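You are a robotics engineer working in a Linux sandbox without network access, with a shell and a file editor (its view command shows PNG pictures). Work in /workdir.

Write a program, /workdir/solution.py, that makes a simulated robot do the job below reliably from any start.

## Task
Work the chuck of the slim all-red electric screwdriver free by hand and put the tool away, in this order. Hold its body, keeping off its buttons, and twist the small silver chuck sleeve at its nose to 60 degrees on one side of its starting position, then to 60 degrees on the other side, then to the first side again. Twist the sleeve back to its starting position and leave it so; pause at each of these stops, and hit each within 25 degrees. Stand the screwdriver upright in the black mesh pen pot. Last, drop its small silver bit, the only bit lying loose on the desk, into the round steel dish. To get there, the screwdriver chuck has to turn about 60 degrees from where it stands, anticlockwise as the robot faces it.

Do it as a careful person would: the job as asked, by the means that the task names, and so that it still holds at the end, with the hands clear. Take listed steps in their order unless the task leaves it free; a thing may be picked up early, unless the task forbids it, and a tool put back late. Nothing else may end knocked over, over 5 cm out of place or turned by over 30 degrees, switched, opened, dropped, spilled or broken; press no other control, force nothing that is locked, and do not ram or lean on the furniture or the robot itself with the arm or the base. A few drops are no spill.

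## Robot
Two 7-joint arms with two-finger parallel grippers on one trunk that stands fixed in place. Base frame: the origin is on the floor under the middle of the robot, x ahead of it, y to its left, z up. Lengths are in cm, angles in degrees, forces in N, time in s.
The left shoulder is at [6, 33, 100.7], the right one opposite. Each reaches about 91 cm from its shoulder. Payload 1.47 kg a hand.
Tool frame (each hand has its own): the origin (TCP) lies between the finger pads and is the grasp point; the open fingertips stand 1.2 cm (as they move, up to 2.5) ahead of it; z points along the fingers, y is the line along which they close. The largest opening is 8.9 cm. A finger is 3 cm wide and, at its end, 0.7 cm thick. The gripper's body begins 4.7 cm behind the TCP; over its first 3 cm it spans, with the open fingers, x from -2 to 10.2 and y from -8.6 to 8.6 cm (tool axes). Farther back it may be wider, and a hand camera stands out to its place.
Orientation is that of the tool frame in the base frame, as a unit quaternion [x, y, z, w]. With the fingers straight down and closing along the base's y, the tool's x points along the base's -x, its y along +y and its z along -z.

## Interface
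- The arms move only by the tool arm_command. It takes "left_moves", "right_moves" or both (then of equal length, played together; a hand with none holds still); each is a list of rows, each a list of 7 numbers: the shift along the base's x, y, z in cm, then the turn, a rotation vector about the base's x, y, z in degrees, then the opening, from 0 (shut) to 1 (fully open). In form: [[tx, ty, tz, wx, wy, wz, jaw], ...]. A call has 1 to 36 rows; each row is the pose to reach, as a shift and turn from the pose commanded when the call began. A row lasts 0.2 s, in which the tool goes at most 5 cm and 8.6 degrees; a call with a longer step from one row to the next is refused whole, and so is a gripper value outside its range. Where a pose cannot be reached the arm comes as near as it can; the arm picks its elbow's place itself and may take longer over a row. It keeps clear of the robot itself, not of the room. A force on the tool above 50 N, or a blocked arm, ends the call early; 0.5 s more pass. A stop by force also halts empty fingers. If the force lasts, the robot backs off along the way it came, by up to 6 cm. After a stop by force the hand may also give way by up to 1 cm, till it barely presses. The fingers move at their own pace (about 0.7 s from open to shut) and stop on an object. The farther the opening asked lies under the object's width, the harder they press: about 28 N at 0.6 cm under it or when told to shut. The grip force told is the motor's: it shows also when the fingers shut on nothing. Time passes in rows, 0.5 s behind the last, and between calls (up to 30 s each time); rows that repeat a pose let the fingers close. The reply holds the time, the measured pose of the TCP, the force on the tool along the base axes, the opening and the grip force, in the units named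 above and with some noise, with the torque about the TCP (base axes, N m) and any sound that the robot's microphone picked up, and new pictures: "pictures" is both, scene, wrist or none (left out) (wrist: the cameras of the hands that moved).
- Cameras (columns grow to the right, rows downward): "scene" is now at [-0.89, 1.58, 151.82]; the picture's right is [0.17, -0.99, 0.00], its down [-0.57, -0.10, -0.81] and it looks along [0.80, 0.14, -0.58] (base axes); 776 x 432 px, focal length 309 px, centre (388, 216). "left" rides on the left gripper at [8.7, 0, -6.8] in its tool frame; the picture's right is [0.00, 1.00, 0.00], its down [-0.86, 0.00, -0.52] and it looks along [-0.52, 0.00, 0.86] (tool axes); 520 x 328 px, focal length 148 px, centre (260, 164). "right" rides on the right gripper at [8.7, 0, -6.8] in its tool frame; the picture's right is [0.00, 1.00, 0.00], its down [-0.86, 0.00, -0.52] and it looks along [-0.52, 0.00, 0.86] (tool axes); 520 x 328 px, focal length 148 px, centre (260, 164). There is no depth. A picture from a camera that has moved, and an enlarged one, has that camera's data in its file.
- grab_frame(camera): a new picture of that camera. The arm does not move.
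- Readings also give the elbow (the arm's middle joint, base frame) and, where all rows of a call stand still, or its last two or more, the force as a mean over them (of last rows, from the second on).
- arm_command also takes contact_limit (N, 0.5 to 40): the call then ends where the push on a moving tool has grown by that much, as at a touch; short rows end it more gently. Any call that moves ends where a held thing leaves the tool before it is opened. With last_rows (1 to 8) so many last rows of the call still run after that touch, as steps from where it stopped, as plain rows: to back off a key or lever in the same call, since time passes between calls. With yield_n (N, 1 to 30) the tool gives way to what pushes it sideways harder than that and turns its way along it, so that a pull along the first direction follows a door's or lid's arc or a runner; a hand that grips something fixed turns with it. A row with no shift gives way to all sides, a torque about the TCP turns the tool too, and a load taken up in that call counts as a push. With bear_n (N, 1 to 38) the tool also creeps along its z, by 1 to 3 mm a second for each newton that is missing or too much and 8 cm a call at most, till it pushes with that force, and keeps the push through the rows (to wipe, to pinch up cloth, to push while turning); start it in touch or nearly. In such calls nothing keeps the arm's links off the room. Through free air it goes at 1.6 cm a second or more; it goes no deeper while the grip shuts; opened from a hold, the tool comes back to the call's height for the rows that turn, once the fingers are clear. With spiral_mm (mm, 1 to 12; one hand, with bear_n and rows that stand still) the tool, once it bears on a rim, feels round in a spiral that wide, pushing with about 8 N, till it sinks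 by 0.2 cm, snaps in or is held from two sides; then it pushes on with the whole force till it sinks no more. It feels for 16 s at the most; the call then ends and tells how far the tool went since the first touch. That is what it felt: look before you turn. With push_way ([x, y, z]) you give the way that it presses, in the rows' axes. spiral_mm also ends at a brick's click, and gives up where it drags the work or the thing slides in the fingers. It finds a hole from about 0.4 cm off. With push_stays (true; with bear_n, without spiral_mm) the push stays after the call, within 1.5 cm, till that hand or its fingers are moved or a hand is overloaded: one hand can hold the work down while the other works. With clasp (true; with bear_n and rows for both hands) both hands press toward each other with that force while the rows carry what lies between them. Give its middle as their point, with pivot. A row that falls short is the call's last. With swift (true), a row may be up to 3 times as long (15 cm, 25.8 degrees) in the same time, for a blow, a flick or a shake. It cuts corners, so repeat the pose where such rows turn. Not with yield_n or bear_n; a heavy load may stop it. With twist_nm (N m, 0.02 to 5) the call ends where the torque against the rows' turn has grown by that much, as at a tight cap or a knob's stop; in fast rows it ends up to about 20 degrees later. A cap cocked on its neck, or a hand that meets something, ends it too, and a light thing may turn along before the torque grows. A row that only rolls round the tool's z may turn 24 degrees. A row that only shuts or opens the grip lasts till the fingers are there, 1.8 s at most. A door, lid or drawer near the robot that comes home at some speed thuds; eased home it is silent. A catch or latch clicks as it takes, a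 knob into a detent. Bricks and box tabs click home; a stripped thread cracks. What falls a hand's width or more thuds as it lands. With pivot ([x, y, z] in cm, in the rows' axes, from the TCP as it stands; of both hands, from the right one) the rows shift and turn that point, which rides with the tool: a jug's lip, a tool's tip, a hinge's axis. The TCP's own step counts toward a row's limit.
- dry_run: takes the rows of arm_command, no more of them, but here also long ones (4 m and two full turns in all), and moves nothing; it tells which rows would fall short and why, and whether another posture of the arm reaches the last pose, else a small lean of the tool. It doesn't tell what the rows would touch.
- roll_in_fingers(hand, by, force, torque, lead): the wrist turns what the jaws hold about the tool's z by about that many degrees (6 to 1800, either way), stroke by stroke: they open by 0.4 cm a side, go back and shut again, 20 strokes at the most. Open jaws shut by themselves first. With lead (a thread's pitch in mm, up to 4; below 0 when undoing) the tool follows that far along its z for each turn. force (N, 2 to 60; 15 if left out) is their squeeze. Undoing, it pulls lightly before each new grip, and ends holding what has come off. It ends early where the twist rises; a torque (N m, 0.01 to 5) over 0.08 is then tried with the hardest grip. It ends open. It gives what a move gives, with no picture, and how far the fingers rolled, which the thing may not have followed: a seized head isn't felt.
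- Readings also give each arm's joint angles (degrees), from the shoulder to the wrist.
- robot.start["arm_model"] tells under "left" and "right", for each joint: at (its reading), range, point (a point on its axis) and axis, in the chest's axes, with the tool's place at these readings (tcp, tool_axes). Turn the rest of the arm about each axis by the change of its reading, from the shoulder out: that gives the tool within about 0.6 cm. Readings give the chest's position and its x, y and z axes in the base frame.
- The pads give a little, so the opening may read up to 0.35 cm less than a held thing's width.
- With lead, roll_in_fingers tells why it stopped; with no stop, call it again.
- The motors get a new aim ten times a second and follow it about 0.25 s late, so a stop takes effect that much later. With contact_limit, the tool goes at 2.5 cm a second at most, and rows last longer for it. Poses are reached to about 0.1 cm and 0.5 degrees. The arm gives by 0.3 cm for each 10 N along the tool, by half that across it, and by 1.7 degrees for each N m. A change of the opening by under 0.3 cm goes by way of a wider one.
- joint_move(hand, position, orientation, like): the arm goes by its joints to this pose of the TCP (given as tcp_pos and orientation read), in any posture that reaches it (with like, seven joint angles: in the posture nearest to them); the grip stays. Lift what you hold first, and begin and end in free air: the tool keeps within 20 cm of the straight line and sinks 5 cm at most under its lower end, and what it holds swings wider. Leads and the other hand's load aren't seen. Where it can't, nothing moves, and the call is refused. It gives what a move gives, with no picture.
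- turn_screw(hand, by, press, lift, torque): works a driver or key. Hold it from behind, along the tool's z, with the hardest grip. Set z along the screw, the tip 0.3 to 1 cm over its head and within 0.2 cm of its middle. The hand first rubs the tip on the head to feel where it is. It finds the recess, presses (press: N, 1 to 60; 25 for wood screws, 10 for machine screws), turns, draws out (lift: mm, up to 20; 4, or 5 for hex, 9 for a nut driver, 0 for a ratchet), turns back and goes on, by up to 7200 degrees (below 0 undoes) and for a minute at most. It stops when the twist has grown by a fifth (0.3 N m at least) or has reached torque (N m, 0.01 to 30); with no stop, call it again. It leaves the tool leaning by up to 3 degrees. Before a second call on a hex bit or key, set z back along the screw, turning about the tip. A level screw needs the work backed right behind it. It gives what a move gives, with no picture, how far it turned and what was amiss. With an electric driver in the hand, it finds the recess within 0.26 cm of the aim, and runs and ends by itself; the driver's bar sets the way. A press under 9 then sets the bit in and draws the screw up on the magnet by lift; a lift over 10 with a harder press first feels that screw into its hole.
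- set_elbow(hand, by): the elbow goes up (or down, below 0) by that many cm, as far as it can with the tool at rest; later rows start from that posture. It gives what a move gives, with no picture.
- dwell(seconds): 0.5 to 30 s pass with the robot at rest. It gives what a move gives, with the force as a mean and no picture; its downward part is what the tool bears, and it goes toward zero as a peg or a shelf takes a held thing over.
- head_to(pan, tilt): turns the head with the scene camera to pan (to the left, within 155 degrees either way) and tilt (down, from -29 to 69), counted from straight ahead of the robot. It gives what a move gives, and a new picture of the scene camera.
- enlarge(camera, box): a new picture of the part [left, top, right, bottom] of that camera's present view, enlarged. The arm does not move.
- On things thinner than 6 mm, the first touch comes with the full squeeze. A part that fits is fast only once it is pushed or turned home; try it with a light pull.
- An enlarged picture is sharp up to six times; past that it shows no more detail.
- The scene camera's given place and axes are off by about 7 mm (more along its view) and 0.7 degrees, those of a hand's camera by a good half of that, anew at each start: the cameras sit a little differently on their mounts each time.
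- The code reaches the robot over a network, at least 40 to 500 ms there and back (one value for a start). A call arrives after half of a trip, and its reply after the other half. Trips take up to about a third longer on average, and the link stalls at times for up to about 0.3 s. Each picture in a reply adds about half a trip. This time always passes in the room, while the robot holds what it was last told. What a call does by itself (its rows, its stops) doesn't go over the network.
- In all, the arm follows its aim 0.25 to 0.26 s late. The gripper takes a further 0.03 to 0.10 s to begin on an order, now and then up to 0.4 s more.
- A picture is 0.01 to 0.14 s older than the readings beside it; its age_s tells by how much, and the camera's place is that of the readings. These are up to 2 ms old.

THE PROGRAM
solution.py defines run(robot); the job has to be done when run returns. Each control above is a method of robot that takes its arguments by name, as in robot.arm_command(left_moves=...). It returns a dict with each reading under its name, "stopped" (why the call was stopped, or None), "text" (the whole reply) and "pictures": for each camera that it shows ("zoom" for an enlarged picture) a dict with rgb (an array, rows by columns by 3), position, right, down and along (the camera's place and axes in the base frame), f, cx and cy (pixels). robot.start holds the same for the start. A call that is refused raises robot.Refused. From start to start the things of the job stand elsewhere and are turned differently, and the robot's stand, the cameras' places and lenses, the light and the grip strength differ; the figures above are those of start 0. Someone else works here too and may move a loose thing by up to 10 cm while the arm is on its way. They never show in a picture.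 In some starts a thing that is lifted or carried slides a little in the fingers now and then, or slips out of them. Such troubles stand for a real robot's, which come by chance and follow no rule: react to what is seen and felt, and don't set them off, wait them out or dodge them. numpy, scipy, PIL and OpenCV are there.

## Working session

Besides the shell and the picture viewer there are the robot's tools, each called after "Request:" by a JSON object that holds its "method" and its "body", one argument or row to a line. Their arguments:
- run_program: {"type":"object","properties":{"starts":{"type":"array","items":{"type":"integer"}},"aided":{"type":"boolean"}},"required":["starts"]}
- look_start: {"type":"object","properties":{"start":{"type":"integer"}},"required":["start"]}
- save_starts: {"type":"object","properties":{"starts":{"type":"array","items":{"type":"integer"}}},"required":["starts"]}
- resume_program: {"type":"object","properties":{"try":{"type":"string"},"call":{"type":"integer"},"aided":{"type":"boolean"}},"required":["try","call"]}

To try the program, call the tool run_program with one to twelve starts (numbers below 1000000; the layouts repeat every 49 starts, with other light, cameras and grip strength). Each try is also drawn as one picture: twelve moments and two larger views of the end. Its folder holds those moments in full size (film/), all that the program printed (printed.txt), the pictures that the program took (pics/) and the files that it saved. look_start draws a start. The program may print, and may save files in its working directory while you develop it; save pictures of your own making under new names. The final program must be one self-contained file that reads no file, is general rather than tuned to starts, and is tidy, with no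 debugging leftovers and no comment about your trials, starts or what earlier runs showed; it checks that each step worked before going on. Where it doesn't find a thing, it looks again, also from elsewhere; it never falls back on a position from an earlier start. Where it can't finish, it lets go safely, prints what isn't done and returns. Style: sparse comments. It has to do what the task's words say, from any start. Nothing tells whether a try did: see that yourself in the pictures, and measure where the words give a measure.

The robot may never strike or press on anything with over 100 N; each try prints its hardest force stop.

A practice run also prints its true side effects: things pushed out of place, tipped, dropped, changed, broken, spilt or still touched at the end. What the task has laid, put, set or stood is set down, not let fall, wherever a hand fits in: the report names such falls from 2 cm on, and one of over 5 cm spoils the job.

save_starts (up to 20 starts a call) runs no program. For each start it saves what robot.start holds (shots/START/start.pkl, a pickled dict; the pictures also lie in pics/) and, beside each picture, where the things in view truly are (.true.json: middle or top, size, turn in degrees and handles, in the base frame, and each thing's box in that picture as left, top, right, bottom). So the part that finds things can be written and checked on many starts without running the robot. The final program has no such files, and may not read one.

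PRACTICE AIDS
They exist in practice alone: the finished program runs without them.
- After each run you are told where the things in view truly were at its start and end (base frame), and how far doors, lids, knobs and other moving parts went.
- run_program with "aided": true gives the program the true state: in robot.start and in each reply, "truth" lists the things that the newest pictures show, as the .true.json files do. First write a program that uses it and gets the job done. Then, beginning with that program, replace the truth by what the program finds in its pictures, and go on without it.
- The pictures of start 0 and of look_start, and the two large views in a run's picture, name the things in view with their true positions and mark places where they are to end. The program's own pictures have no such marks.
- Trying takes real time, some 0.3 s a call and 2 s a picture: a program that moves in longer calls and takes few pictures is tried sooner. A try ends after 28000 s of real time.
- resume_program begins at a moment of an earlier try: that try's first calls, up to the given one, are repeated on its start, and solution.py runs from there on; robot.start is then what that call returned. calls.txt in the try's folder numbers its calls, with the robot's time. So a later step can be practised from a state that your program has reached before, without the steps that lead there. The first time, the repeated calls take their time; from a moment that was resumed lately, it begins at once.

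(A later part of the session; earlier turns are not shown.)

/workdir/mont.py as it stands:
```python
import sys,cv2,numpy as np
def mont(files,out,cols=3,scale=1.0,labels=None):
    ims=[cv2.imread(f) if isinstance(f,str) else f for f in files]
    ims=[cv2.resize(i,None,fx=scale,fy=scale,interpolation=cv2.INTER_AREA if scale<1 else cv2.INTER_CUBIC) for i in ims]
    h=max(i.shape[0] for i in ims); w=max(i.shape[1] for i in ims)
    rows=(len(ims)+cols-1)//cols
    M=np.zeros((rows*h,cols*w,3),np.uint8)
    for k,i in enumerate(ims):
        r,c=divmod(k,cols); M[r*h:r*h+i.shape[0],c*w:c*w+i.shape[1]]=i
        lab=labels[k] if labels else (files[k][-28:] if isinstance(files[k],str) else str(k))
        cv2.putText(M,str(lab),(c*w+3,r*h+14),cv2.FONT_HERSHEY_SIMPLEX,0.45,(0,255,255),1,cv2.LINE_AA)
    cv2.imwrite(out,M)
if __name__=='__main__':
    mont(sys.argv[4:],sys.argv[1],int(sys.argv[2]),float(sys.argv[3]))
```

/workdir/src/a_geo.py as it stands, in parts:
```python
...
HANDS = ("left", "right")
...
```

View /workdir/v/a.png

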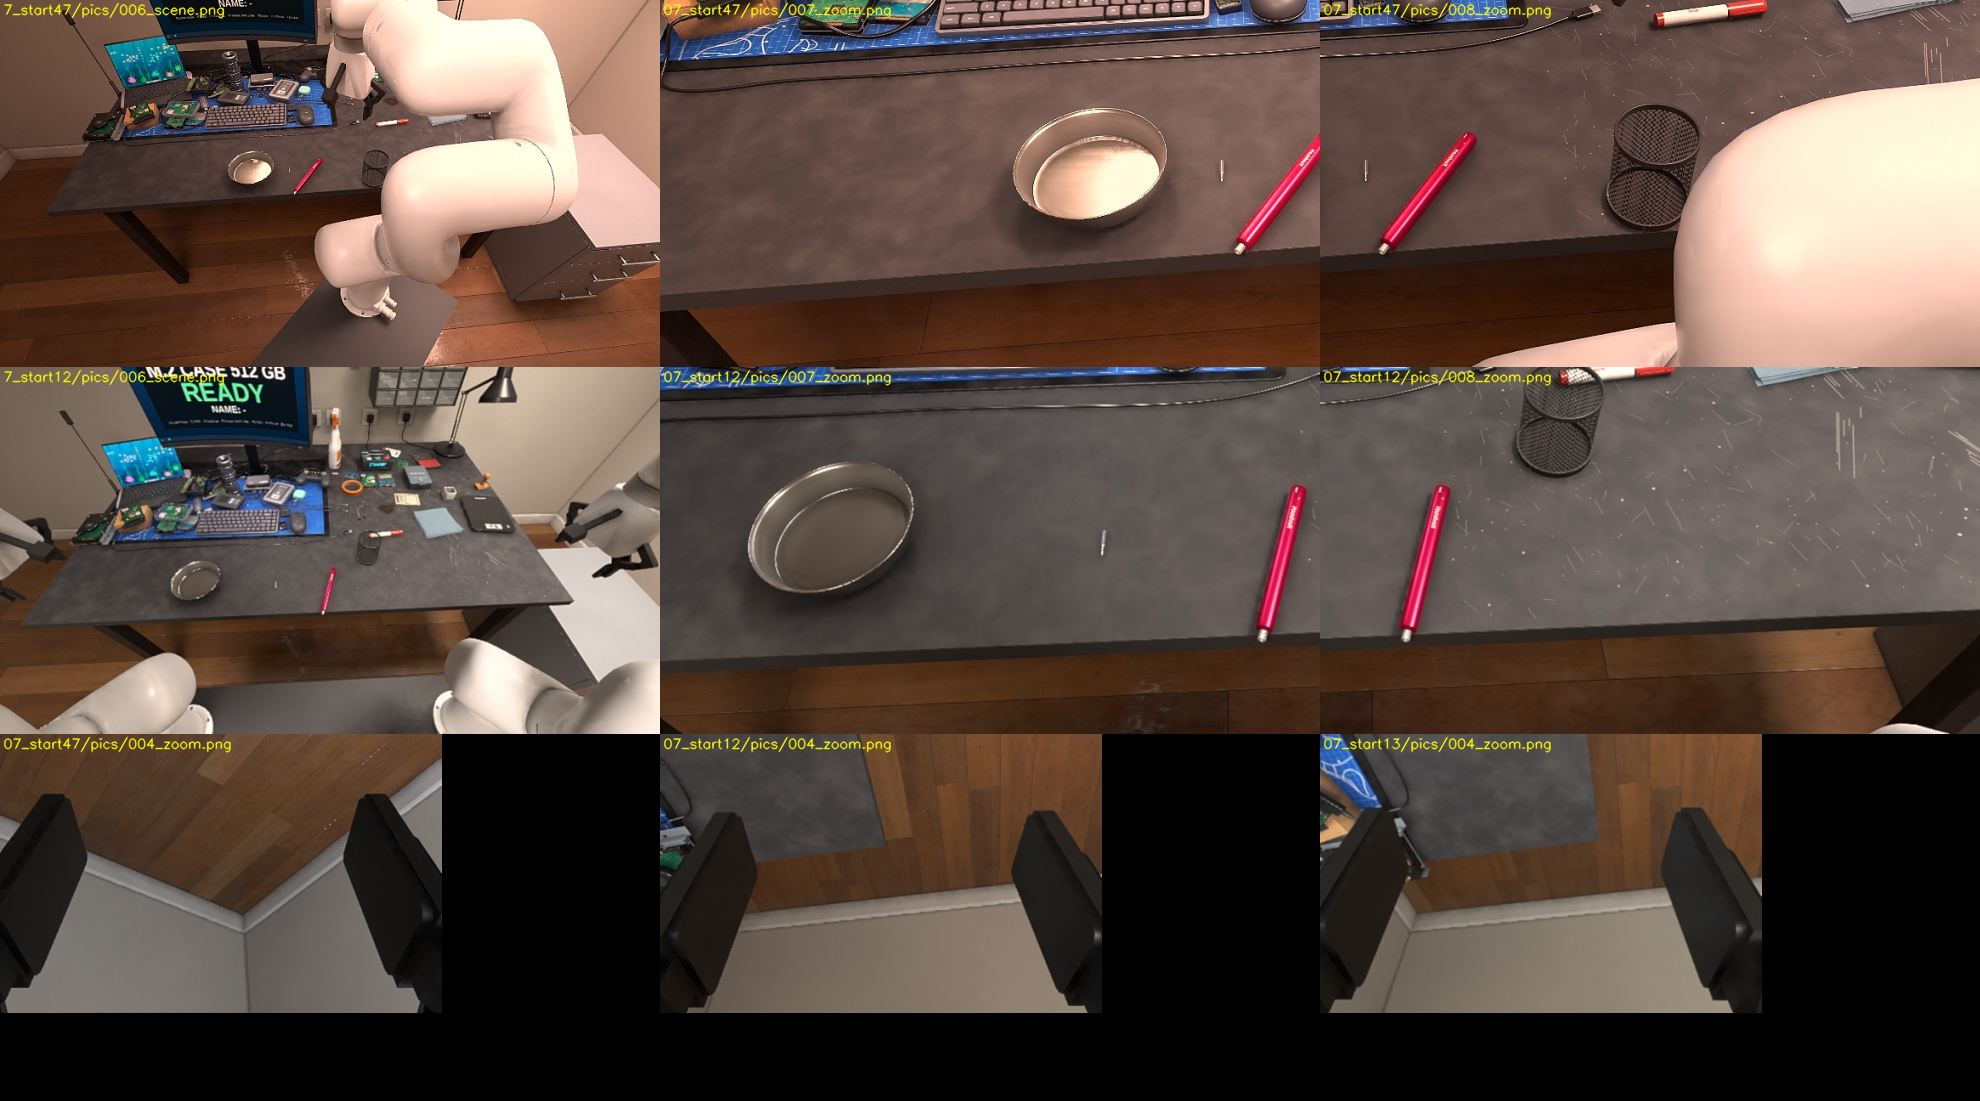

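Request:
{"method": "run_program", "body": {
  "starts": [1,5,9,19,20,21,27,30,33],
  "aided": true
}}

```text
start 1: the program ran to its end; ended at 8 s after 7 calls; force stops 0; side effects: none; picture: runs/008_start1/film.png
truly, at the start (base frame, cm): red electric screwdriver middle [60.0, 4.8, 75.9], turned -126.0 degrees; pen pot top [59.0, -13.7, 75.4], turned 6.0 degrees; dish top [53.3, 40.7, 76.4], turned 57.0 degrees; steel parts dish middle [53.3, 40.7, 77.1], turned 57.0 degrees; pen pot middle [59.0, -13.7, 79.9], turned 6.0 degrees; drive adapter cable middle [75.7, 38.3, 75.5]; keyboard space key middle [81.5, 34.3, 77.1], slid to -0.0 (shut 0.0, open 0.3)
truly, at the end (base frame, cm): red electric screwdriver middle [60.0, 4.8, 75.9], turned -126.0 degrees; screwdriver chuck middle [54.9, -2.3, 75.9], turned to 0.0 degrees (shut 0.0, open 360.0); pen pot top [59.0, -13.7, 75.4], turned 6.0 degrees; fitted cross bit middle [56.6, 15.0, 75.2], turned -90.0 degrees; dish top [53.3, 40.7, 76.4], turned 57.0 degrees; steel parts dish middle [53.3, 40.7, 77.1], turned 57.0 degrees
truly, parts that move: keyboard space key slides from 0 (shut) to 3 (open) mm: -0 at the start, -0 to -0 on the way, -0 at the end; screwdriver chuck turns from 0 (shut) to 360 (open) degrees: 0 at the start, 0 to 0 on the way, 0 at the end
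left 3.0 [ -41.5  -29.7   -0.8  126.1   -0.4   83.6 -142.1] [3.22514415e-14] [-38.3, -29.6, -3.1, 126.0, -1.7, 83.8, -140.8] [29.98, 55.02, 107.96] None head pan, tilt: [33.8, 53.0]
right 5.7 [ -41.4  -29.7   -0.8  126.    -0.4   83.6 -142.1] [4.04006979e-14] [-38.2, -29.6, -3.4, 125.9, -1.5, 83.8, -140.9] [30.0, -55.02, 108.01] None head pan, tilt: [33.8, 53.0]
BIT {'name': 'fitted cross bit', 'centre': [56.6, 15.0, 75.2], 'size': [0.5, 0.4, 2.8], 'yaw': -90.0, 'tilt': 90, 'foot_top_z': [75.0, 75.4]}

start 5: the program ran to its end; ended at 8 s after 7 calls; force stops 0; side effects: none; picture: runs/008_start5/film.png
truly, at the start (base frame, cm): red electric screwdriver middle [68.6, 5.0, 75.9], turned -175.0 degrees; pen pot top [66.9, -33.2, 75.4], turned 173.0 degrees; dish top [59.4, 30.5, 76.4], turned 125.0 degrees; steel parts dish middle [59.4, 30.5, 77.1], turned 125.0 degrees
truly, at the end (base frame, cm): red electric screwdriver middle [68.6, 5.0, 75.9], turned -175.0 degrees; screwdriver chuck middle [59.9, 4.2, 75.9], turned to 0.0 degrees (shut 0.0, open 360.0); pen pot top [66.9, -33.2, 75.4], turned 173.0 degrees; fitted cross bit middle [61.6, 10.0, 75.2], turned -90.0 degrees; dish top [59.4, 30.5, 76.4], turned 125.0 degrees
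truly, parts that move: screwdriver chuck turns from 0 (shut) to 360 (open) degrees: 0 at the start, 0 to 0 on the way, 0 at the end
left 2.8 [ -41.4  -29.7   -0.8  126.    -0.4   83.7 -142.1] [1.4452928e-14] [-38.2, -29.8, -3.2, 126.0, -1.6, 83.6, -141.1] [30.02, 55.01, 108.04] None head pan, tilt: [6.4, 38.8]
right 5.6 [ -41.4  -29.7   -0.8  126.    -0.4   83.7 -142.1] [2.87643799e-14] [-38.4, -29.8, -3.2, 126.1, -1.4, 83.7, -140.9] [29.95, -55.0, 107.98] None head pan, tilt: [6.4, 38.8]
BIT {'name': 'fitted cross bit', 'centre': [61.6, 10.0, 75.2], 'size': [0.5, 0.4, 2.8], 'yaw': -90.0, 'tilt': 90, 'foot_top_z': [75.0, 75.4]}

start 9: the program ran to its end; ended at 8 s after 7 calls; force stops 0; side effects: none; picture: runs/008_start9/film.png
truly, at the start (base frame, cm): red electric screwdriver middle [63.6, -8.0, 75.9], turned 180.0 degrees; pen pot top [59.3, -18.6, 75.4], turned -139.0 degrees; dish top [55.4, 35.6, 76.4], turned -106.0 degrees; steel parts dish middle [55.4, 35.6, 77.1], turned -106.0 degrees; pen pot middle [59.3, -18.6, 79.9], turned -139.0 degrees
truly, at the end (base frame, cm): red electric screwdriver middle [63.6, -8.0, 75.9], turned 180.0 degrees; screwdriver chuck middle [54.9, -7.9, 75.9], turned to 0.0 degrees (shut 0.0, open 360.0); pen pot top [59.3, -18.6, 75.4], turned -139.0 degrees; dish top [55.4, 35.6, 76.4], turned -106.0 degrees
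truly, parts that move: screwdriver chuck turns from 0 (shut) to 360 (open) degrees: 0 at the start, 0 to 0 on the way, 0 at the end
left 2.3 [ -41.4  -29.7   -0.8  126.    -0.4   83.7 -142.1] [9.20740833e-15] [-38.2, -29.8, -3.2, 126.1, -1.6, 83.7, -140.8] [29.95, 55.01, 107.99] None head pan, tilt: [7.6, 46.6]
right 5.1 [ -41.5  -29.7   -0.8  126.    -0.4   83.7 -142.1] [2.26296697e-14] [-38.2, -29.9, -3.4, 126.1, -1.5, 83.6, -140.9] [29.93, -55.04, 108.02] None head pan, tilt: [7.6, 46.6]
BIT {'name': 'fitted cross bit', 'centre': [56.6, 15.0, 75.2], 'size': [0.5, 0.4, 2.8], 'yaw': -90.0, 'tilt': 90, 'foot_top_z': [75.0, 75.4]}

start 19: the program ran to its end; ended at 8 s after 7 calls; force stops 0; side effects: none; picture: runs/008_start19/film.png
truly, at the start (base frame, cm): red electric screwdriver middle [72.3, 12.6, 75.9], turned 118.0 degrees; pen pot top [67.7, -2.2, 75.4], turned 23.0 degrees; dish top [66.1, 37.5, 76.4], turned -84.0 degrees; pen pot middle [67.7, -2.2, 79.9], turned 23.0 degrees; steel parts dish middle [66.1, 37.5, 77.1], turned -84.0 degrees
truly, at the end (base frame, cm): red electric screwdriver middle [72.3, 12.6, 75.9], turned 118.0 degrees; screwdriver chuck middle [68.1, 20.2, 75.9], turned to 0.0 degrees (shut 0.0, open 360.0); pen pot top [67.7, -2.2, 75.4], turned 23.0 degrees; fitted cross bit middle [61.6, 20.0, 75.2], turned -90.0 degrees; dish top [66.1, 37.5, 76.4], turned -84.0 degrees
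truly, parts that move: screwdriver chuck turns from 0 (shut) to 360 (open) degrees: 0 at the start, 0 to 0 on the way, 0 at the end
left 2.8 [ -41.4  -29.6   -0.8  126.    -0.4   83.6 -142. ] [2.01670468e-14] [-38.2, -29.8, -3.2, 126.1, -1.6, 83.7, -140.7] [29.99, 54.97, 107.99] None head pan, tilt: [31.6, 52.4]
right 5.3 [ -41.4  -29.6   -0.8  126.    -0.4   83.6 -142.1] [2.16104625e-14] [-38.6, -29.7, -3.0, 125.9, -1.5, 83.8, -141.2] [29.93, -55.03, 108.01] None head pan, tilt: [31.6, 52.4]
BIT {'name': 'fitted cross bit', 'centre': [61.6, 20.0, 75.2], 'size': [0.5, 0.4, 2.8], 'yaw': -90.0, 'tilt': 90, 'foot_top_z': [75.0, 75.4]}

start 20: the program ran to its end; ended at 8 s after 7 calls; force stops 0; side effects: none; picture: runs/008_start20/film.png
truly, at the start (base frame, cm): red electric screwdriver middle [73.4, -8.4, 75.9], turned -103.0 degrees; pen pot top [70.2, -28.6, 75.4], turned -49.0 degrees; dish top [58.4, 43.2, 76.4], turned -22.0 degrees; steel parts dish middle [58.4, 43.2, 77.1], turned -22.0 degrees; pen pot middle [70.2, -28.6, 79.9], turned -49.0 degrees
truly, at the end (base frame, cm): red electric screwdriver middle [73.4, -8.4, 75.9], turned -103.0 degrees; screwdriver chuck middle [71.4, -16.9, 75.9], turned to 0.0 degrees (shut 0.0, open 360.0); pen pot top [70.2, -28.6, 75.4], turned -49.0 degrees; dish top [58.4, 43.2, 76.4], turned -22.0 degrees; steel parts dish middle [58.4, 43.2, 77.1], turned -22.0 degrees
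truly, parts that move: screwdriver chuck turns from 0 (shut) to 360 (open) degrees: 0 at the start, 0 to 0 on the way, 0 at the end
left 2.3 [ -41.4  -29.7   -0.8  126.    -0.4   83.7 -142.1] [3.0177666e-14] [-38.4, -29.6, -3.1, 125.9, -1.6, 83.8, -140.8] [29.97, 55.01, 107.97] None head pan, tilt: [4.2, 45.1]
right 5.5 [ -41.5  -29.7   -0.8  126.    -0.4   83.6 -142.1] [2.33286981e-14] [-38.3, -29.8, -3.3, 126.0, -1.5, 83.6, -141.0] [29.95, -55.04, 108.03] None head pan, tilt: [4.2, 45.1]
BIT {'name': 'fitted cross bit', 'centre': [61.6, 10.0, 75.2], 'size': [0.5, 0.4, 2.8], 'yaw': -90.0, 'tilt': 90, 'foot_top_z': [75.0, 75.4]}

start 21: the program ran to its end; ended at 8 s after 7 calls; force stops 0; side effects: none; picture: runs/008_start21/film.png
truly, at the start (base frame, cm): red electric screwdriver middle [59.7, 15.9, 75.9], turned -160.0 degrees; pen pot top [60.4, -15.5, 75.4], turned -157.0 degrees; dish top [60.4, 49.9, 76.4], turned 167.0 degrees; pen pot middle [60.4, -15.5, 79.9], turned -157.0 degrees; black adapter plug middle [79.5, -5.6, 75.4], turned -160.0 degrees; marker pen middle [77.5, -21.0, 75.9], turned -84.0 degrees
truly, at the end (base frame, cm): red electric screwdriver middle [59.7, 15.9, 75.9], turned -160.0 degrees; screwdriver chuck middle [51.5, 13.0, 75.9], turned to 0.0 degrees (shut 0.0, open 360.0); pen pot top [60.4, -15.5, 75.4], turned -157.0 degrees; fitted cross bit middle [56.6, 20.0, 75.2], turned -90.0 degrees; dish top [60.4, 49.9, 76.4], turned 167.0 degrees; steel parts dish middle [60.4, 49.9, 77.1], turned 167.0 degrees
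truly, parts that move: screwdriver chuck turns from 0 (shut) to 360 (open) degrees: 0 at the start, 0 to 0 on the way, 0 at the end
left 2.4 [ -41.4  -29.7   -0.8  126.    -0.4   83.6 -142.1] [1.78160031e-14] [-38.6, -29.6, -3.0, 125.9, -1.3, 83.8, -141.0] [29.97, 54.96, 107.98] None head pan, tilt: [20.1, 45.7]
right 5.4 [ -41.5  -29.7   -0.8  126.    -0.4   83.6 -142.1] [4.49848746e-14] [-38.2, -29.5, -3.2, 125.8, -1.5, 83.8, -140.9] [30.06, -54.99, 107.99] None head pan, tilt: [20.1, 45.7]
BIT {'name': 'fitted cross bit', 'centre': [56.6, 20.0, 75.2], 'size': [0.5, 0.4, 2.8], 'yaw': -90.0, 'tilt': 90, 'foot_top_z': [75.0, 75.4]}

start 27: the program ran to its end; ended at 8 s after 7 calls; force stops 0; side effects: none; picture: runs/008_start27/film.png
truly, at the start (base frame, cm): red electric screwdriver middle [56.7, 1.4, 75.9], turned -158.0 degrees; pen pot top [52.6, -8.8, 75.4], turned 73.0 degrees; dish top [57.5, 24.8, 76.4], turned 97.0 degrees; pen pot middle [52.6, -8.8, 79.9], turned 73.0 degrees; steel parts dish middle [57.5, 24.8, 77.1], turned 97.0 degrees
truly, at the end (base frame, cm): red electric screwdriver middle [56.7, 1.4, 75.9], turned -158.0 degrees; screwdriver chuck middle [48.6, -1.8, 75.9], turned to 0.0 degrees (shut 0.0, open 360.0); pen pot top [52.6, -8.8, 75.4], turned 73.0 degrees; dish top [57.5, 24.8, 76.4], turned 97.0 degrees
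truly, parts that move: screwdriver chuck turns from 0 (shut) to 360 (open) degrees: 0 at the start, 0 to 0 on the way, 0 at the end
left 2.9 [ -41.5  -29.7   -0.8  126.    -0.4   83.7 -142.1] [1.72308813e-14] [-38.3, -29.8, -3.1, 126.0, -1.6, 83.6, -140.8] [30.01, 54.99, 108.03] None head pan, tilt: [26.1, 44.3]
right 5.5 [ -41.5  -29.7   -0.8  126.    -0.4   83.7 -142.1] [4.26968588e-14] [-38.3, -29.7, -3.2, 126.0, -1.6, 83.8, -141.0] [29.94, -55.03, 108.03] None head pan, tilt: [26.1, 44.3]
BIT {'name': 'fitted cross bit', 'centre': [56.6, 15.0, 75.2], 'size': [0.5, 0.4, 2.8], 'yaw': -90.0, 'tilt': 90, 'foot_top_z': [75.0, 75.4]}

start 30: the program ran to its end; ended at 8 s after 7 calls; force stops 0; side effects: none; picture: runs/008_start30/film.png
truly, at the start (base frame, cm): red electric screwdriver middle [63.4, -18.5, 75.9], turned -178.0 degrees; pen pot top [50.0, -33.7, 75.4], turned -114.0 degrees; dish top [52.9, 23.5, 76.4], turned -135.0 degrees; pen pot middle [50.0, -33.7, 79.9], turned -114.0 degrees; steel parts dish middle [52.9, 23.5, 77.1], turned -135.0 degrees; keyboard down arrow key middle [76.4, 14.7, 77.1], slid to -0.0 (shut 0.0, open 0.3); keyboard left arrow key middle [76.4, 16.6, 77.1], slid to -0.0 (shut 0.0, open 0.3); keyboard right arrow key middle [76.4, 12.8, 77.1], slid to -0.0 (shut 0.0, open 0.3); keyboard second alt key middle [76.5, 22.4, 77.1], slid to -0.0 (shut 0.0, open 0.3); drive adapter cable middle [70.7, 33.3, 75.5]; keyboard up arrow key middle [78.3, 14.7, 77.2], slid to -0.0 (shut 0.0, open 0.3); keyboard second shift key middle [78.3, 17.3, 77.2], slid to -0.0 (shut 0.0, open 0.3); marker pen middle [72.5, -31.0, 75.9], turned -84.0 degrees
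truly, at the end (base frame, cm): red electric screwdriver middle [63.4, -18.5, 75.9], turned -178.0 degrees; screwdriver chuck middle [54.7, -18.8, 75.9], turned to 0.0 degrees (shut 0.0, open 360.0); pen pot top [50.0, -33.7, 75.4], turned -114.0 degrees; dish top [52.9, 23.5, 76.4], turned -135.0 degrees; pen pot middle [50.0, -33.7, 79.9], turned -114.0 degrees
truly, parts that move: keyboard down arrow key slides from 0 (shut) to 3 (open) mm: -0 at the start, -0 to -0 on the way, -0 at the end; keyboard left arrow key slides from 0 (shut) to 3 (open) mm: -0 at the start, -0 to -0 on the way, -0 at the end; keyboard right arrow key slides from 0 (shut) to 3 (open) mm: -0 at the start, -0 to -0 on the way, -0 at the end; keyboard second alt key slides from 0 (shut) to 3 (open) mm: -0 at the start, -0 to -0 on the way, -0 at the end; keyboard up arrow key slides from 0 (shut) to 3 (open) mm: -0 at the start, -0 to -0 on the way, -0 at the end; keyboard second shift key slides from 0 (shut) to 3 (open) mm: -0 at the start, -0 to -0 on the way, -0 at the end; screwdriver chuck turns from 0 (shut) to 360 (open) degrees: 0 at the start, 0 to 0 on the way, 0 at the end
left 2.4 [ -41.4  -29.7   -0.8  126.    -0.4   83.7 -142.1] [1.67841249e-14] [-38.3, -30.0, -3.2, 126.2, -1.6, 83.5, -140.8] [29.96, 55.01, 108.0] None head pan, tilt: [-17.9, 57.0]
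right 5.5 [ -41.4  -29.6   -0.8  126.    -0.4   83.7 -142.1] [3.91185965e-14] [-38.4, -29.8, -3.1, 126.1, -1.4, 83.5, -141.2] [30.02, -55.0, 107.93] None head pan, tilt: [-17.9, 57.0]
BIT {'name': 'fitted cross bit', 'centre': [51.6, 10.0, 75.2], 'size': [0.5, 0.4, 2.8], 'yaw': -90.0, 'tilt': 90, 'foot_top_z': [75.0, 75.4]}

start 33: the program ran to its end; ended at 11 s after 7 calls; force stops 0; side effects: none; picture: runs/008_start33/film.png
truly, at the start (base frame, cm): red electric screwdriver middle [55.6, 17.7, 75.9], turned 172.0 degrees; pen pot top [67.4, -3.2, 75.4], turned -74.0 degrees; dish top [63.6, 48.5, 76.4], turned 73.0 degrees; steel parts dish middle [63.6, 48.5, 77.1], turned 73.0 degrees; drive adapter cable middle [75.7, 43.3, 75.5]; pen pot middle [67.4, -3.2, 79.9], turned -74.0 degrees; keyboard space key middle [81.5, 39.3, 77.1], slid to -0.0 (shut 0.0, open 0.3); keyboard alt key middle [81.6, 46.4, 77.1], slid to -0.0 (shut 0.0, open 0.3); keyboard sys key middle [81.6, 48.8, 77.1], slid to -0.0 (shut 0.0, open 0.3); keyboard control key middle [81.6, 51.2, 77.1], slid to -0.0 (shut 0.0, open 0.3)
truly, at the end (base frame, cm): red electric screwdriver middle [55.6, 17.7, 75.9], turned 172.0 degrees; screwdriver chuck middle [47.0, 18.8, 75.9], turned to 0.0 degrees (shut 0.0, open 360.0); pen pot top [67.4, -3.2, 75.4], turned -74.0 degrees; fitted cross bit middle [56.6, 20.0, 75.2], turned -90.0 degrees; dish top [63.6, 48.5, 76.4], turned 73.0 degrees
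truly, parts that move: keyboard space key slides from 0 (shut) to 3 (open) mm: -0 at the start, -0 to -0 on the way, -0 at the end; keyboard alt key slides from 0 (shut) to 3 (open) mm: -0 at the start, -0 to -0 on the way, -0 at the end; keyboard sys key slides from 0 (shut) to 3 (open) mm: -0 at the start, -0 to -0 on the way, -0 at the end; keyboard control key slides from 0 (shut) to 3 (open) mm: -0 at the start, -0 to -0 on the way, -0 at the end; screwdriver chuck turns from 0 (shut) to 360 (open) degrees: 0 at the start, 0 to 0 on the way, 0 at the end
left 6.6 [ -41.4  -29.6   -0.8  126.    -0.4   83.7 -142.1] [2.40919159e-14] [-37.7, -29.9, -3.5, 126.1, -1.8, 83.6, -140.3] [30.0, 55.0, 108.06] None head pan, tilt: [1.3, 57.5]
right 9.0 [ -41.5  -29.7   -0.8  126.    -0.4   83.7 -142.1] [1.76597554e-14] [-38.2, -29.9, -3.2, 126.1, -1.8, 83.6, -140.7] [29.94, -55.02, 108.02] None head pan, tilt: [1.3, 57.5]
BIT {'name': 'fitted cross bit', 'centre': [56.6, 20.0, 75.2], 'size': [0.5, 0.4, 2.8], 'yaw': -90.0, 'tilt': 90, 'foot_top_z': [75.0, 75.4]}
```

```bash
cd /workdir; cat > t_f.py <<'E'
import pickle,glob
exec(open('src/a_geo.py').read())
from mont import mont
log,truth=pickle.load(open('runs/007_start47/log.pkl','rb'))
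tag,k,p,st=[l for l in log if l[0]=='fing_left'][0]
R=Rotation.from_quat(st['left'][1]).as_matrix(); t=np.array(st['left'][0]); print(st, R.T@(p['position']-t), R.T@p['along'],R.T@p['down'],p['f'],p['cx'],p['cy'])
im=cv2.resize(np.clip((p['rgb'][...,::-1]/255.)**0.5*300,0,255).astype(np.uint8),None,fx=3,fy=3,interpolation=cv2.INTER_CUBIC)
def pr(x):
    d=R@np.array(x)+t-p['position']; z=d@p['along']; return (int(3*(p['cx']+p['f']*(d@p['right'])/z)),int(3*(p['cy']+p['f']*(d@p['down'])/z)))
for s in (1,-1):
    pts=[(1.5,s*5.14,-2.5),(1.5,s*5.14,1.2),(1.5,s*4.44,1.2),(-1.5,s*4.44,1.2),(-1.5,s*4.44,-2.5)]
    for a,b in zip(pts,pts[1:]): cv2.line(im,pr(a),pr(b),(0,255,0),1)
cv2.imwrite('v/a.png',im)
E
python3 t_f.py
```

```text
{'left': ([30.02, 55.03, 108.04], [-0.641, 0.767, 0.0, 0.0], 8.87), 'right': (None, None, None)} [ 8.73937602  0.05921777 -6.7       ] [-5.17068431e-01 -2.96433039e-04  8.55900000e-01] [-0.85582581  0.00097191 -0.5172    ] 384.3 260.0 10.6
```

View /workdir/v/a.png

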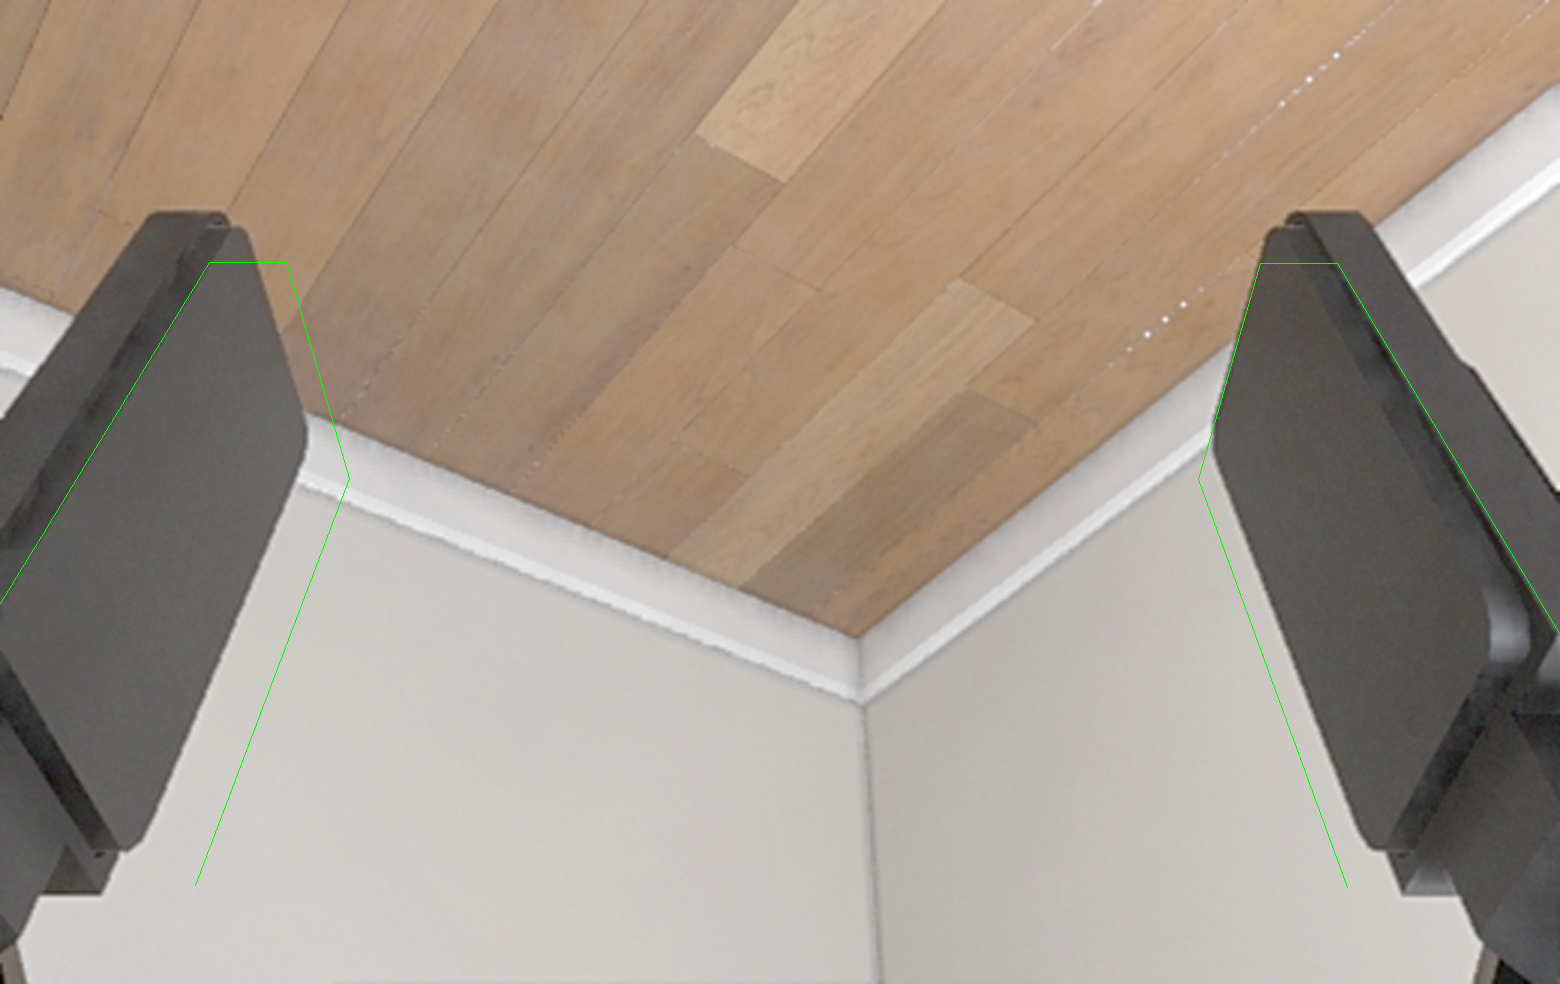

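```bash
cd /workdir; cat > t_f.py <<'E'
import pickle,glob,time
exec(open('src/a_geo.py').read())
np.set_printoptions(precision=3,suppress=True,linewidth=200)
data=[]
for f in sorted(glob.glob('runs/00[78]*/log.pkl')):
    log,truth=pickle.load(open(f,'rb'))
    for tag,k,p,st in log:
        if tag.startswith('fing'):
            h=tag[5:]; data.append((f,p,np.array(st[h][0]),Rotation.from_quat(st[h][1]).as_matrix(),st[h][2],1))
for s in range(51):
    d=pickle.load(open(f'shots/{s}/start.pkl','rb'))
    for h in HANDS: data.append((s,d['pictures'][h],np.array(d[h+'_tcp_pos']),Rotation.from_quat(d[h+'_orientation']).as_matrix(),d[h+'_width'],0))
CAM=np.array([8.72,0,-6.76]); AX=np.array([[0,1,0],[-0.8558,0,-0.5173],[-0.5173,0,0.8558]])
print(np.mean([d[3].T@(d[1]['position']-d[2]) for d in data],0),np.std([d[3].T@(d[1]['position']-d[2]) for d in data],0), np.mean([d[3].T@d[1]['along'] for d in data],0), sorted(set(d[1]['f'] for d in data if not d[5])))
def outline(m,w):
    xt,zt,yo,xf,zp,yi=m
    E=[((xt,0.3,zt),(xt,yo-0.1,zt),(0,0,1),8),((1.2,yi,zp),(-1.1,yi,zp),(0,-1,0),10),((-xf,yi,0.8),(-xf,yi,-2.0),(0,-1,0),12),((xt,yo,1.1),(xt,yo,-0.2),(0,1,0),8)]
    P=[];N=[]
    for s in (1,-1):
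        for a,b,n,k in E:
            P.append((np.linspace(a,b,k)+[0,w/2,0])*[1,s,1]); N.append(np.tile(np.array(n)*[1,s,1],(k,1)))
    return np.vstack(P),np.vstack(N)
def px(p,P,t):
    d=(P-CAM-t)@AX.T
    return np.stack([p['cx']+p['f']*d[...,0]/d[...,2]-.5,p['cy']+p['f']*d[...,1]/d[...,2]-.5],-1)
def prep(p,s): return cv2.GaussianBlur(np.log(p['rgb'].astype(np.float32).max(2)+12),(0,0),s)
def samp(g,uv): return ndimage.map_coordinates(g,[uv[...,1],uv[...,0]],order=1,mode='nearest')
def score(p,g,P,N,t,e):
    t=np.asarray(t)[...,None,:]
    return np.tanh((samp(g,px(p,P+e*N,t))-samp(g,px(p,P-e*N,t)))/0.8).mean(-1)
m=np.array([1.6,1.2,0.8,1.45,1.15,0.0])
grid=np.stack(np.meshgrid(*[np.arange(-0.9,0.91,0.1)]*3),-1).reshape(-1,3)
G=[prep(d[1],0.7) for d in data]
def fit(m,T=None):
    out=[];sc=[]
    for i,(d,g) in enumerate(zip(data,G)):
        P,N=outline(m,d[4])
        t=grid[np.argmax(score(d[1],g,P,N,grid,0.12))] if T is None else T[i]
        r=optimize.minimize(lambda t:-score(d[1],g,P,N,t,0.04),t,method='Nelder-Mead',options=dict(initial_simplex=t+np.vstack([np.zeros(3),np.eye(3)*0.06]),xatol=0.003,fatol=1e-4))
        out.append(r.x); sc.append(-r.fun)
    return np.array(out),np.array(sc)
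T=None
for it in range(4):
    T,sc=fit(m,T if it>1 else None)
    print(m,'mean',T.mean(0),'sd',T.std(0),'score',sc[:24].min(),sc[:24].mean(),sc[24:].min(),sc[24:].mean())
    T0=T-T.mean(0)
    r=optimize.minimize(lambda m:-np.mean([score(d[1],g,*outline(m,d[4]),t,0.04) for d,g,t in list(zip(data,G,T0))[:24]]),m,method='Nelder-Mead',options=dict(initial_simplex=m+np.vstack([np.zeros(6),np.eye(6)*0.06]),xatol=0.003,fatol=1e-4))
    m=r.x
for i in range(24):
    s=int(data[i][0].split('start')[1].split('/')[0]); print(s,T[i],T[24+2*s+i%2]-T[i],round(sc[i],2))
E
python3 t_f.py
```

```text
[ 8.658  0.007 -6.729] [0.062 0.059 0.042] [-0.517  0.     0.856] [147.8]
[1.6  1.2  0.8  1.45 1.15 0.  ] mean [-0.042 -0.011  0.159] sd [0.312 0.27  0.426] score 0.4069550633430481 0.5477073316772779 0.19198891520500183 0.34125727473520767
[1.523 1.166 0.865 1.427 1.139 0.073] mean [ 0.014 -0.015  0.007] sd [0.317 0.274 0.434] score 0.5635316967964172 0.7177322482069334 0.23020435869693756 0.39598403388963027
[1.502 1.166 0.869 1.458 1.147 0.08 ] mean [-0.001 -0.015  0.003] sd [0.317 0.274 0.434] score 0.5644463896751404 0.7177345231175423 0.2292615920305252 0.3954432181575719
[1.479 1.191 0.888 1.487 1.166 0.093] mean [ 0.    -0.015  0.   ] sd [0.318 0.275 0.437] score 0.5632221698760986 0.7178397476673126 0.22747674584388733 0.3948133842033498
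12 [-0.1   -0.13   0.284] [-0.017  0.007  0.079] 0.58
12 [ 0.053 -0.168  0.139] [-0.006  0.005  0.007] 0.81
13 [-0.155  0.231  0.171] [ 0.015 -0.01   0.061] 0.62
13 [ 0.007 -0.055  0.438] [ 0.001 -0.006  0.026] 0.82
47 [-0.64   0.202  0.088] [-0.011  0.002  0.021] 0.8
47 [ 0.549  0.159 -0.907] [-0.008  0.016  0.045] 0.66
1 [ 0.057  0.379 -0.183] [-0.016 -0.002  0.026] 0.6
1 [-0.319 -0.063  0.428] [-0.008 -0.005  0.02 ] 0.88
19 [-0.131  0.518 -0.574] [-0.021  0.     0.061] 0.63
19 [-0.172 -0.45   0.637] [-0.005  0.003  0.02 ] 0.87
20 [-0.476  0.292 -0.168] [-0.005  0.006  0.06 ] 0.56
20 [ 0.126 -0.198  0.156] [-0.011 -0.001  0.019] 0.86
21 [-0.281  0.204  0.65 ] [-0.005  0.002  0.04 ] 0.65
21 [-0.149  0.123  0.099] [-0.012 -0.004  0.047] 0.81
27 [ 0.104 -0.262 -0.402] [-0.021  0.002  0.063] 0.6
27 [ 0.593 -0.262 -0.911] [-0.014 -0.001  0.042] 0.78
30 [-0.299  0.085 -0.244] [-0.008  0.001  0.045] 0.67
30 [ 0.032 -0.281 -0.409] [-0.014 -0.002  0.064] 0.7
33 [-0.136  0.059 -0.255] [-0.012  0.009  0.095] 0.57
33 [-0.151 -0.124 -0.026] [ 0.002 -0.     0.057] 0.76
5 [ 0.035 -0.145  0.212] [0.009 0.005 0.017] 0.7
5 [-0.251 -0.102  0.762] [-0.024  0.003  0.009] 0.84
9 [ 0.14   0.186 -0.363] [-0.012  0.008  0.   ] 0.68
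9 [ 0.232  0.29  -0.025] [0.006 0.001 0.035] 0.79
```

```bash
cd /workdir; python3 - <<'E'
import pickle,glob,json,numpy as np
from scipy.spatial.transform import Rotation
np.set_printoptions(precision=3,suppress=True,linewidth=200)
for f in sorted(glob.glob('runs/00[78]*/log.pkl'))[:5]:
    log,truth=pickle.load(open(f,'rb'))
    for h in ('left','right'):
        o=[]
        for tag,k,p,st in log:
            if tag=='fing_'+h or (tag=='start' and k==h):
                R=Rotation.from_quat(st[h][1]).as_matrix(); o.append(R.T@(p['position']-np.array(st[h][0])))
        print(f,h,*o)
print(sorted({pickle.load(open(f'shots/{s}/start.pkl','rb'))['pictures']['scene']['f'] for s in range(51)}))
P={4:[58.1,-11.88,78.28],9:[58.03,-11.98,78.23],14:[58.08,-12.09,78.25],19:[58.03,-11.97,78.24],24:[58.08,-11.85,78.18],29:[58.08,-12.08,78.21],34:[58.0,-11.91,78.17],39:[58.12,-11.96,78.25]}
for k,v in P.items():
    j=json.load(open(f'runs/006_start0/pics/{k:03d}_right.json')); A=np.array([j['right'],j['down'],j['along']]); print(A@(np.array(j['position'])-v),j['right'])
E
```

```text
runs/007_start12/log.pkl left [ 8.63 -0.03 -6.73] [ 8.662 -0.026 -6.743]
runs/007_start12/log.pkl right [ 8.6   0.08 -6.72] [ 8.733  0.089 -6.739]
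runs/007_start13/log.pkl left [ 8.6   0.04 -6.76] [ 8.636 -0.074 -6.752]
runs/007_start13/log.pkl right [ 8.65  0.06 -6.74] [ 8.764  0.015 -6.738]
runs/007_start47/log.pkl left [ 8.74 -0.04 -6.69] [ 8.739  0.059 -6.7  ]
runs/007_start47/log.pkl right [ 8.54 -0.08 -6.71] [ 8.568  0.075 -6.722]
runs/008_start1/log.pkl left [ 8.61 -0.02 -6.77] [ 8.695 -0.028 -6.758]
runs/008_start1/log.pkl right [ 8.65  0.07 -6.75] [ 8.744  0.043 -6.754]
runs/008_start19/log.pkl left [ 8.59  0.01 -6.75] [ 8.604 -0.033 -6.701]
runs/008_start19/log.pkl right [ 8.72  0.08 -6.73] [ 8.73   0.027 -6.757]
[258.8, 259.9, 260.0, 261.1, 261.8, 262.9, 264.0, 264.2, 264.6, 267.9, 270.1, 273.1, 275.3, 277.3, 279.6, 282.4, 282.9, 284.4, 286.1, 288.9, 290.8, 297.7, 303.3, 305.3, 307.5, 308.1, 309.1, 314.8, 315.3, 319.1, 319.2, 320.0, 323.2, 324.2, 326.1, 326.4, 332.6, 333.1, 333.5, 336.8, 339.2, 341.7, 343.5, 344.1, 345.5, 346.6, 347.6, 350.5, 351.2, 354.3]
[  0.057  -3.846 -10.151] [-0.0006, -1.0, 0.0018]
[  0.032  -3.853 -10.156] [0.0033, -1.0, 0.005]
[  0.018  -3.86  -10.195] [0.0038, -1.0, -0.0051]
[  0.039  -3.865 -10.166] [-0.001, -1.0, -0.0004]
[ -0.007  -3.846 -10.184] [-0.0014, -1.0, -0.0007]
[  0.045  -3.826 -10.211] [-0.0014, -1.0, 0.0085]
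[  0.06   -3.885 -10.153] [0.0066, -1.0, 0.0005]
[  0.015  -3.863 -10.201] [-0.002, -1.0, 0.0004]
```

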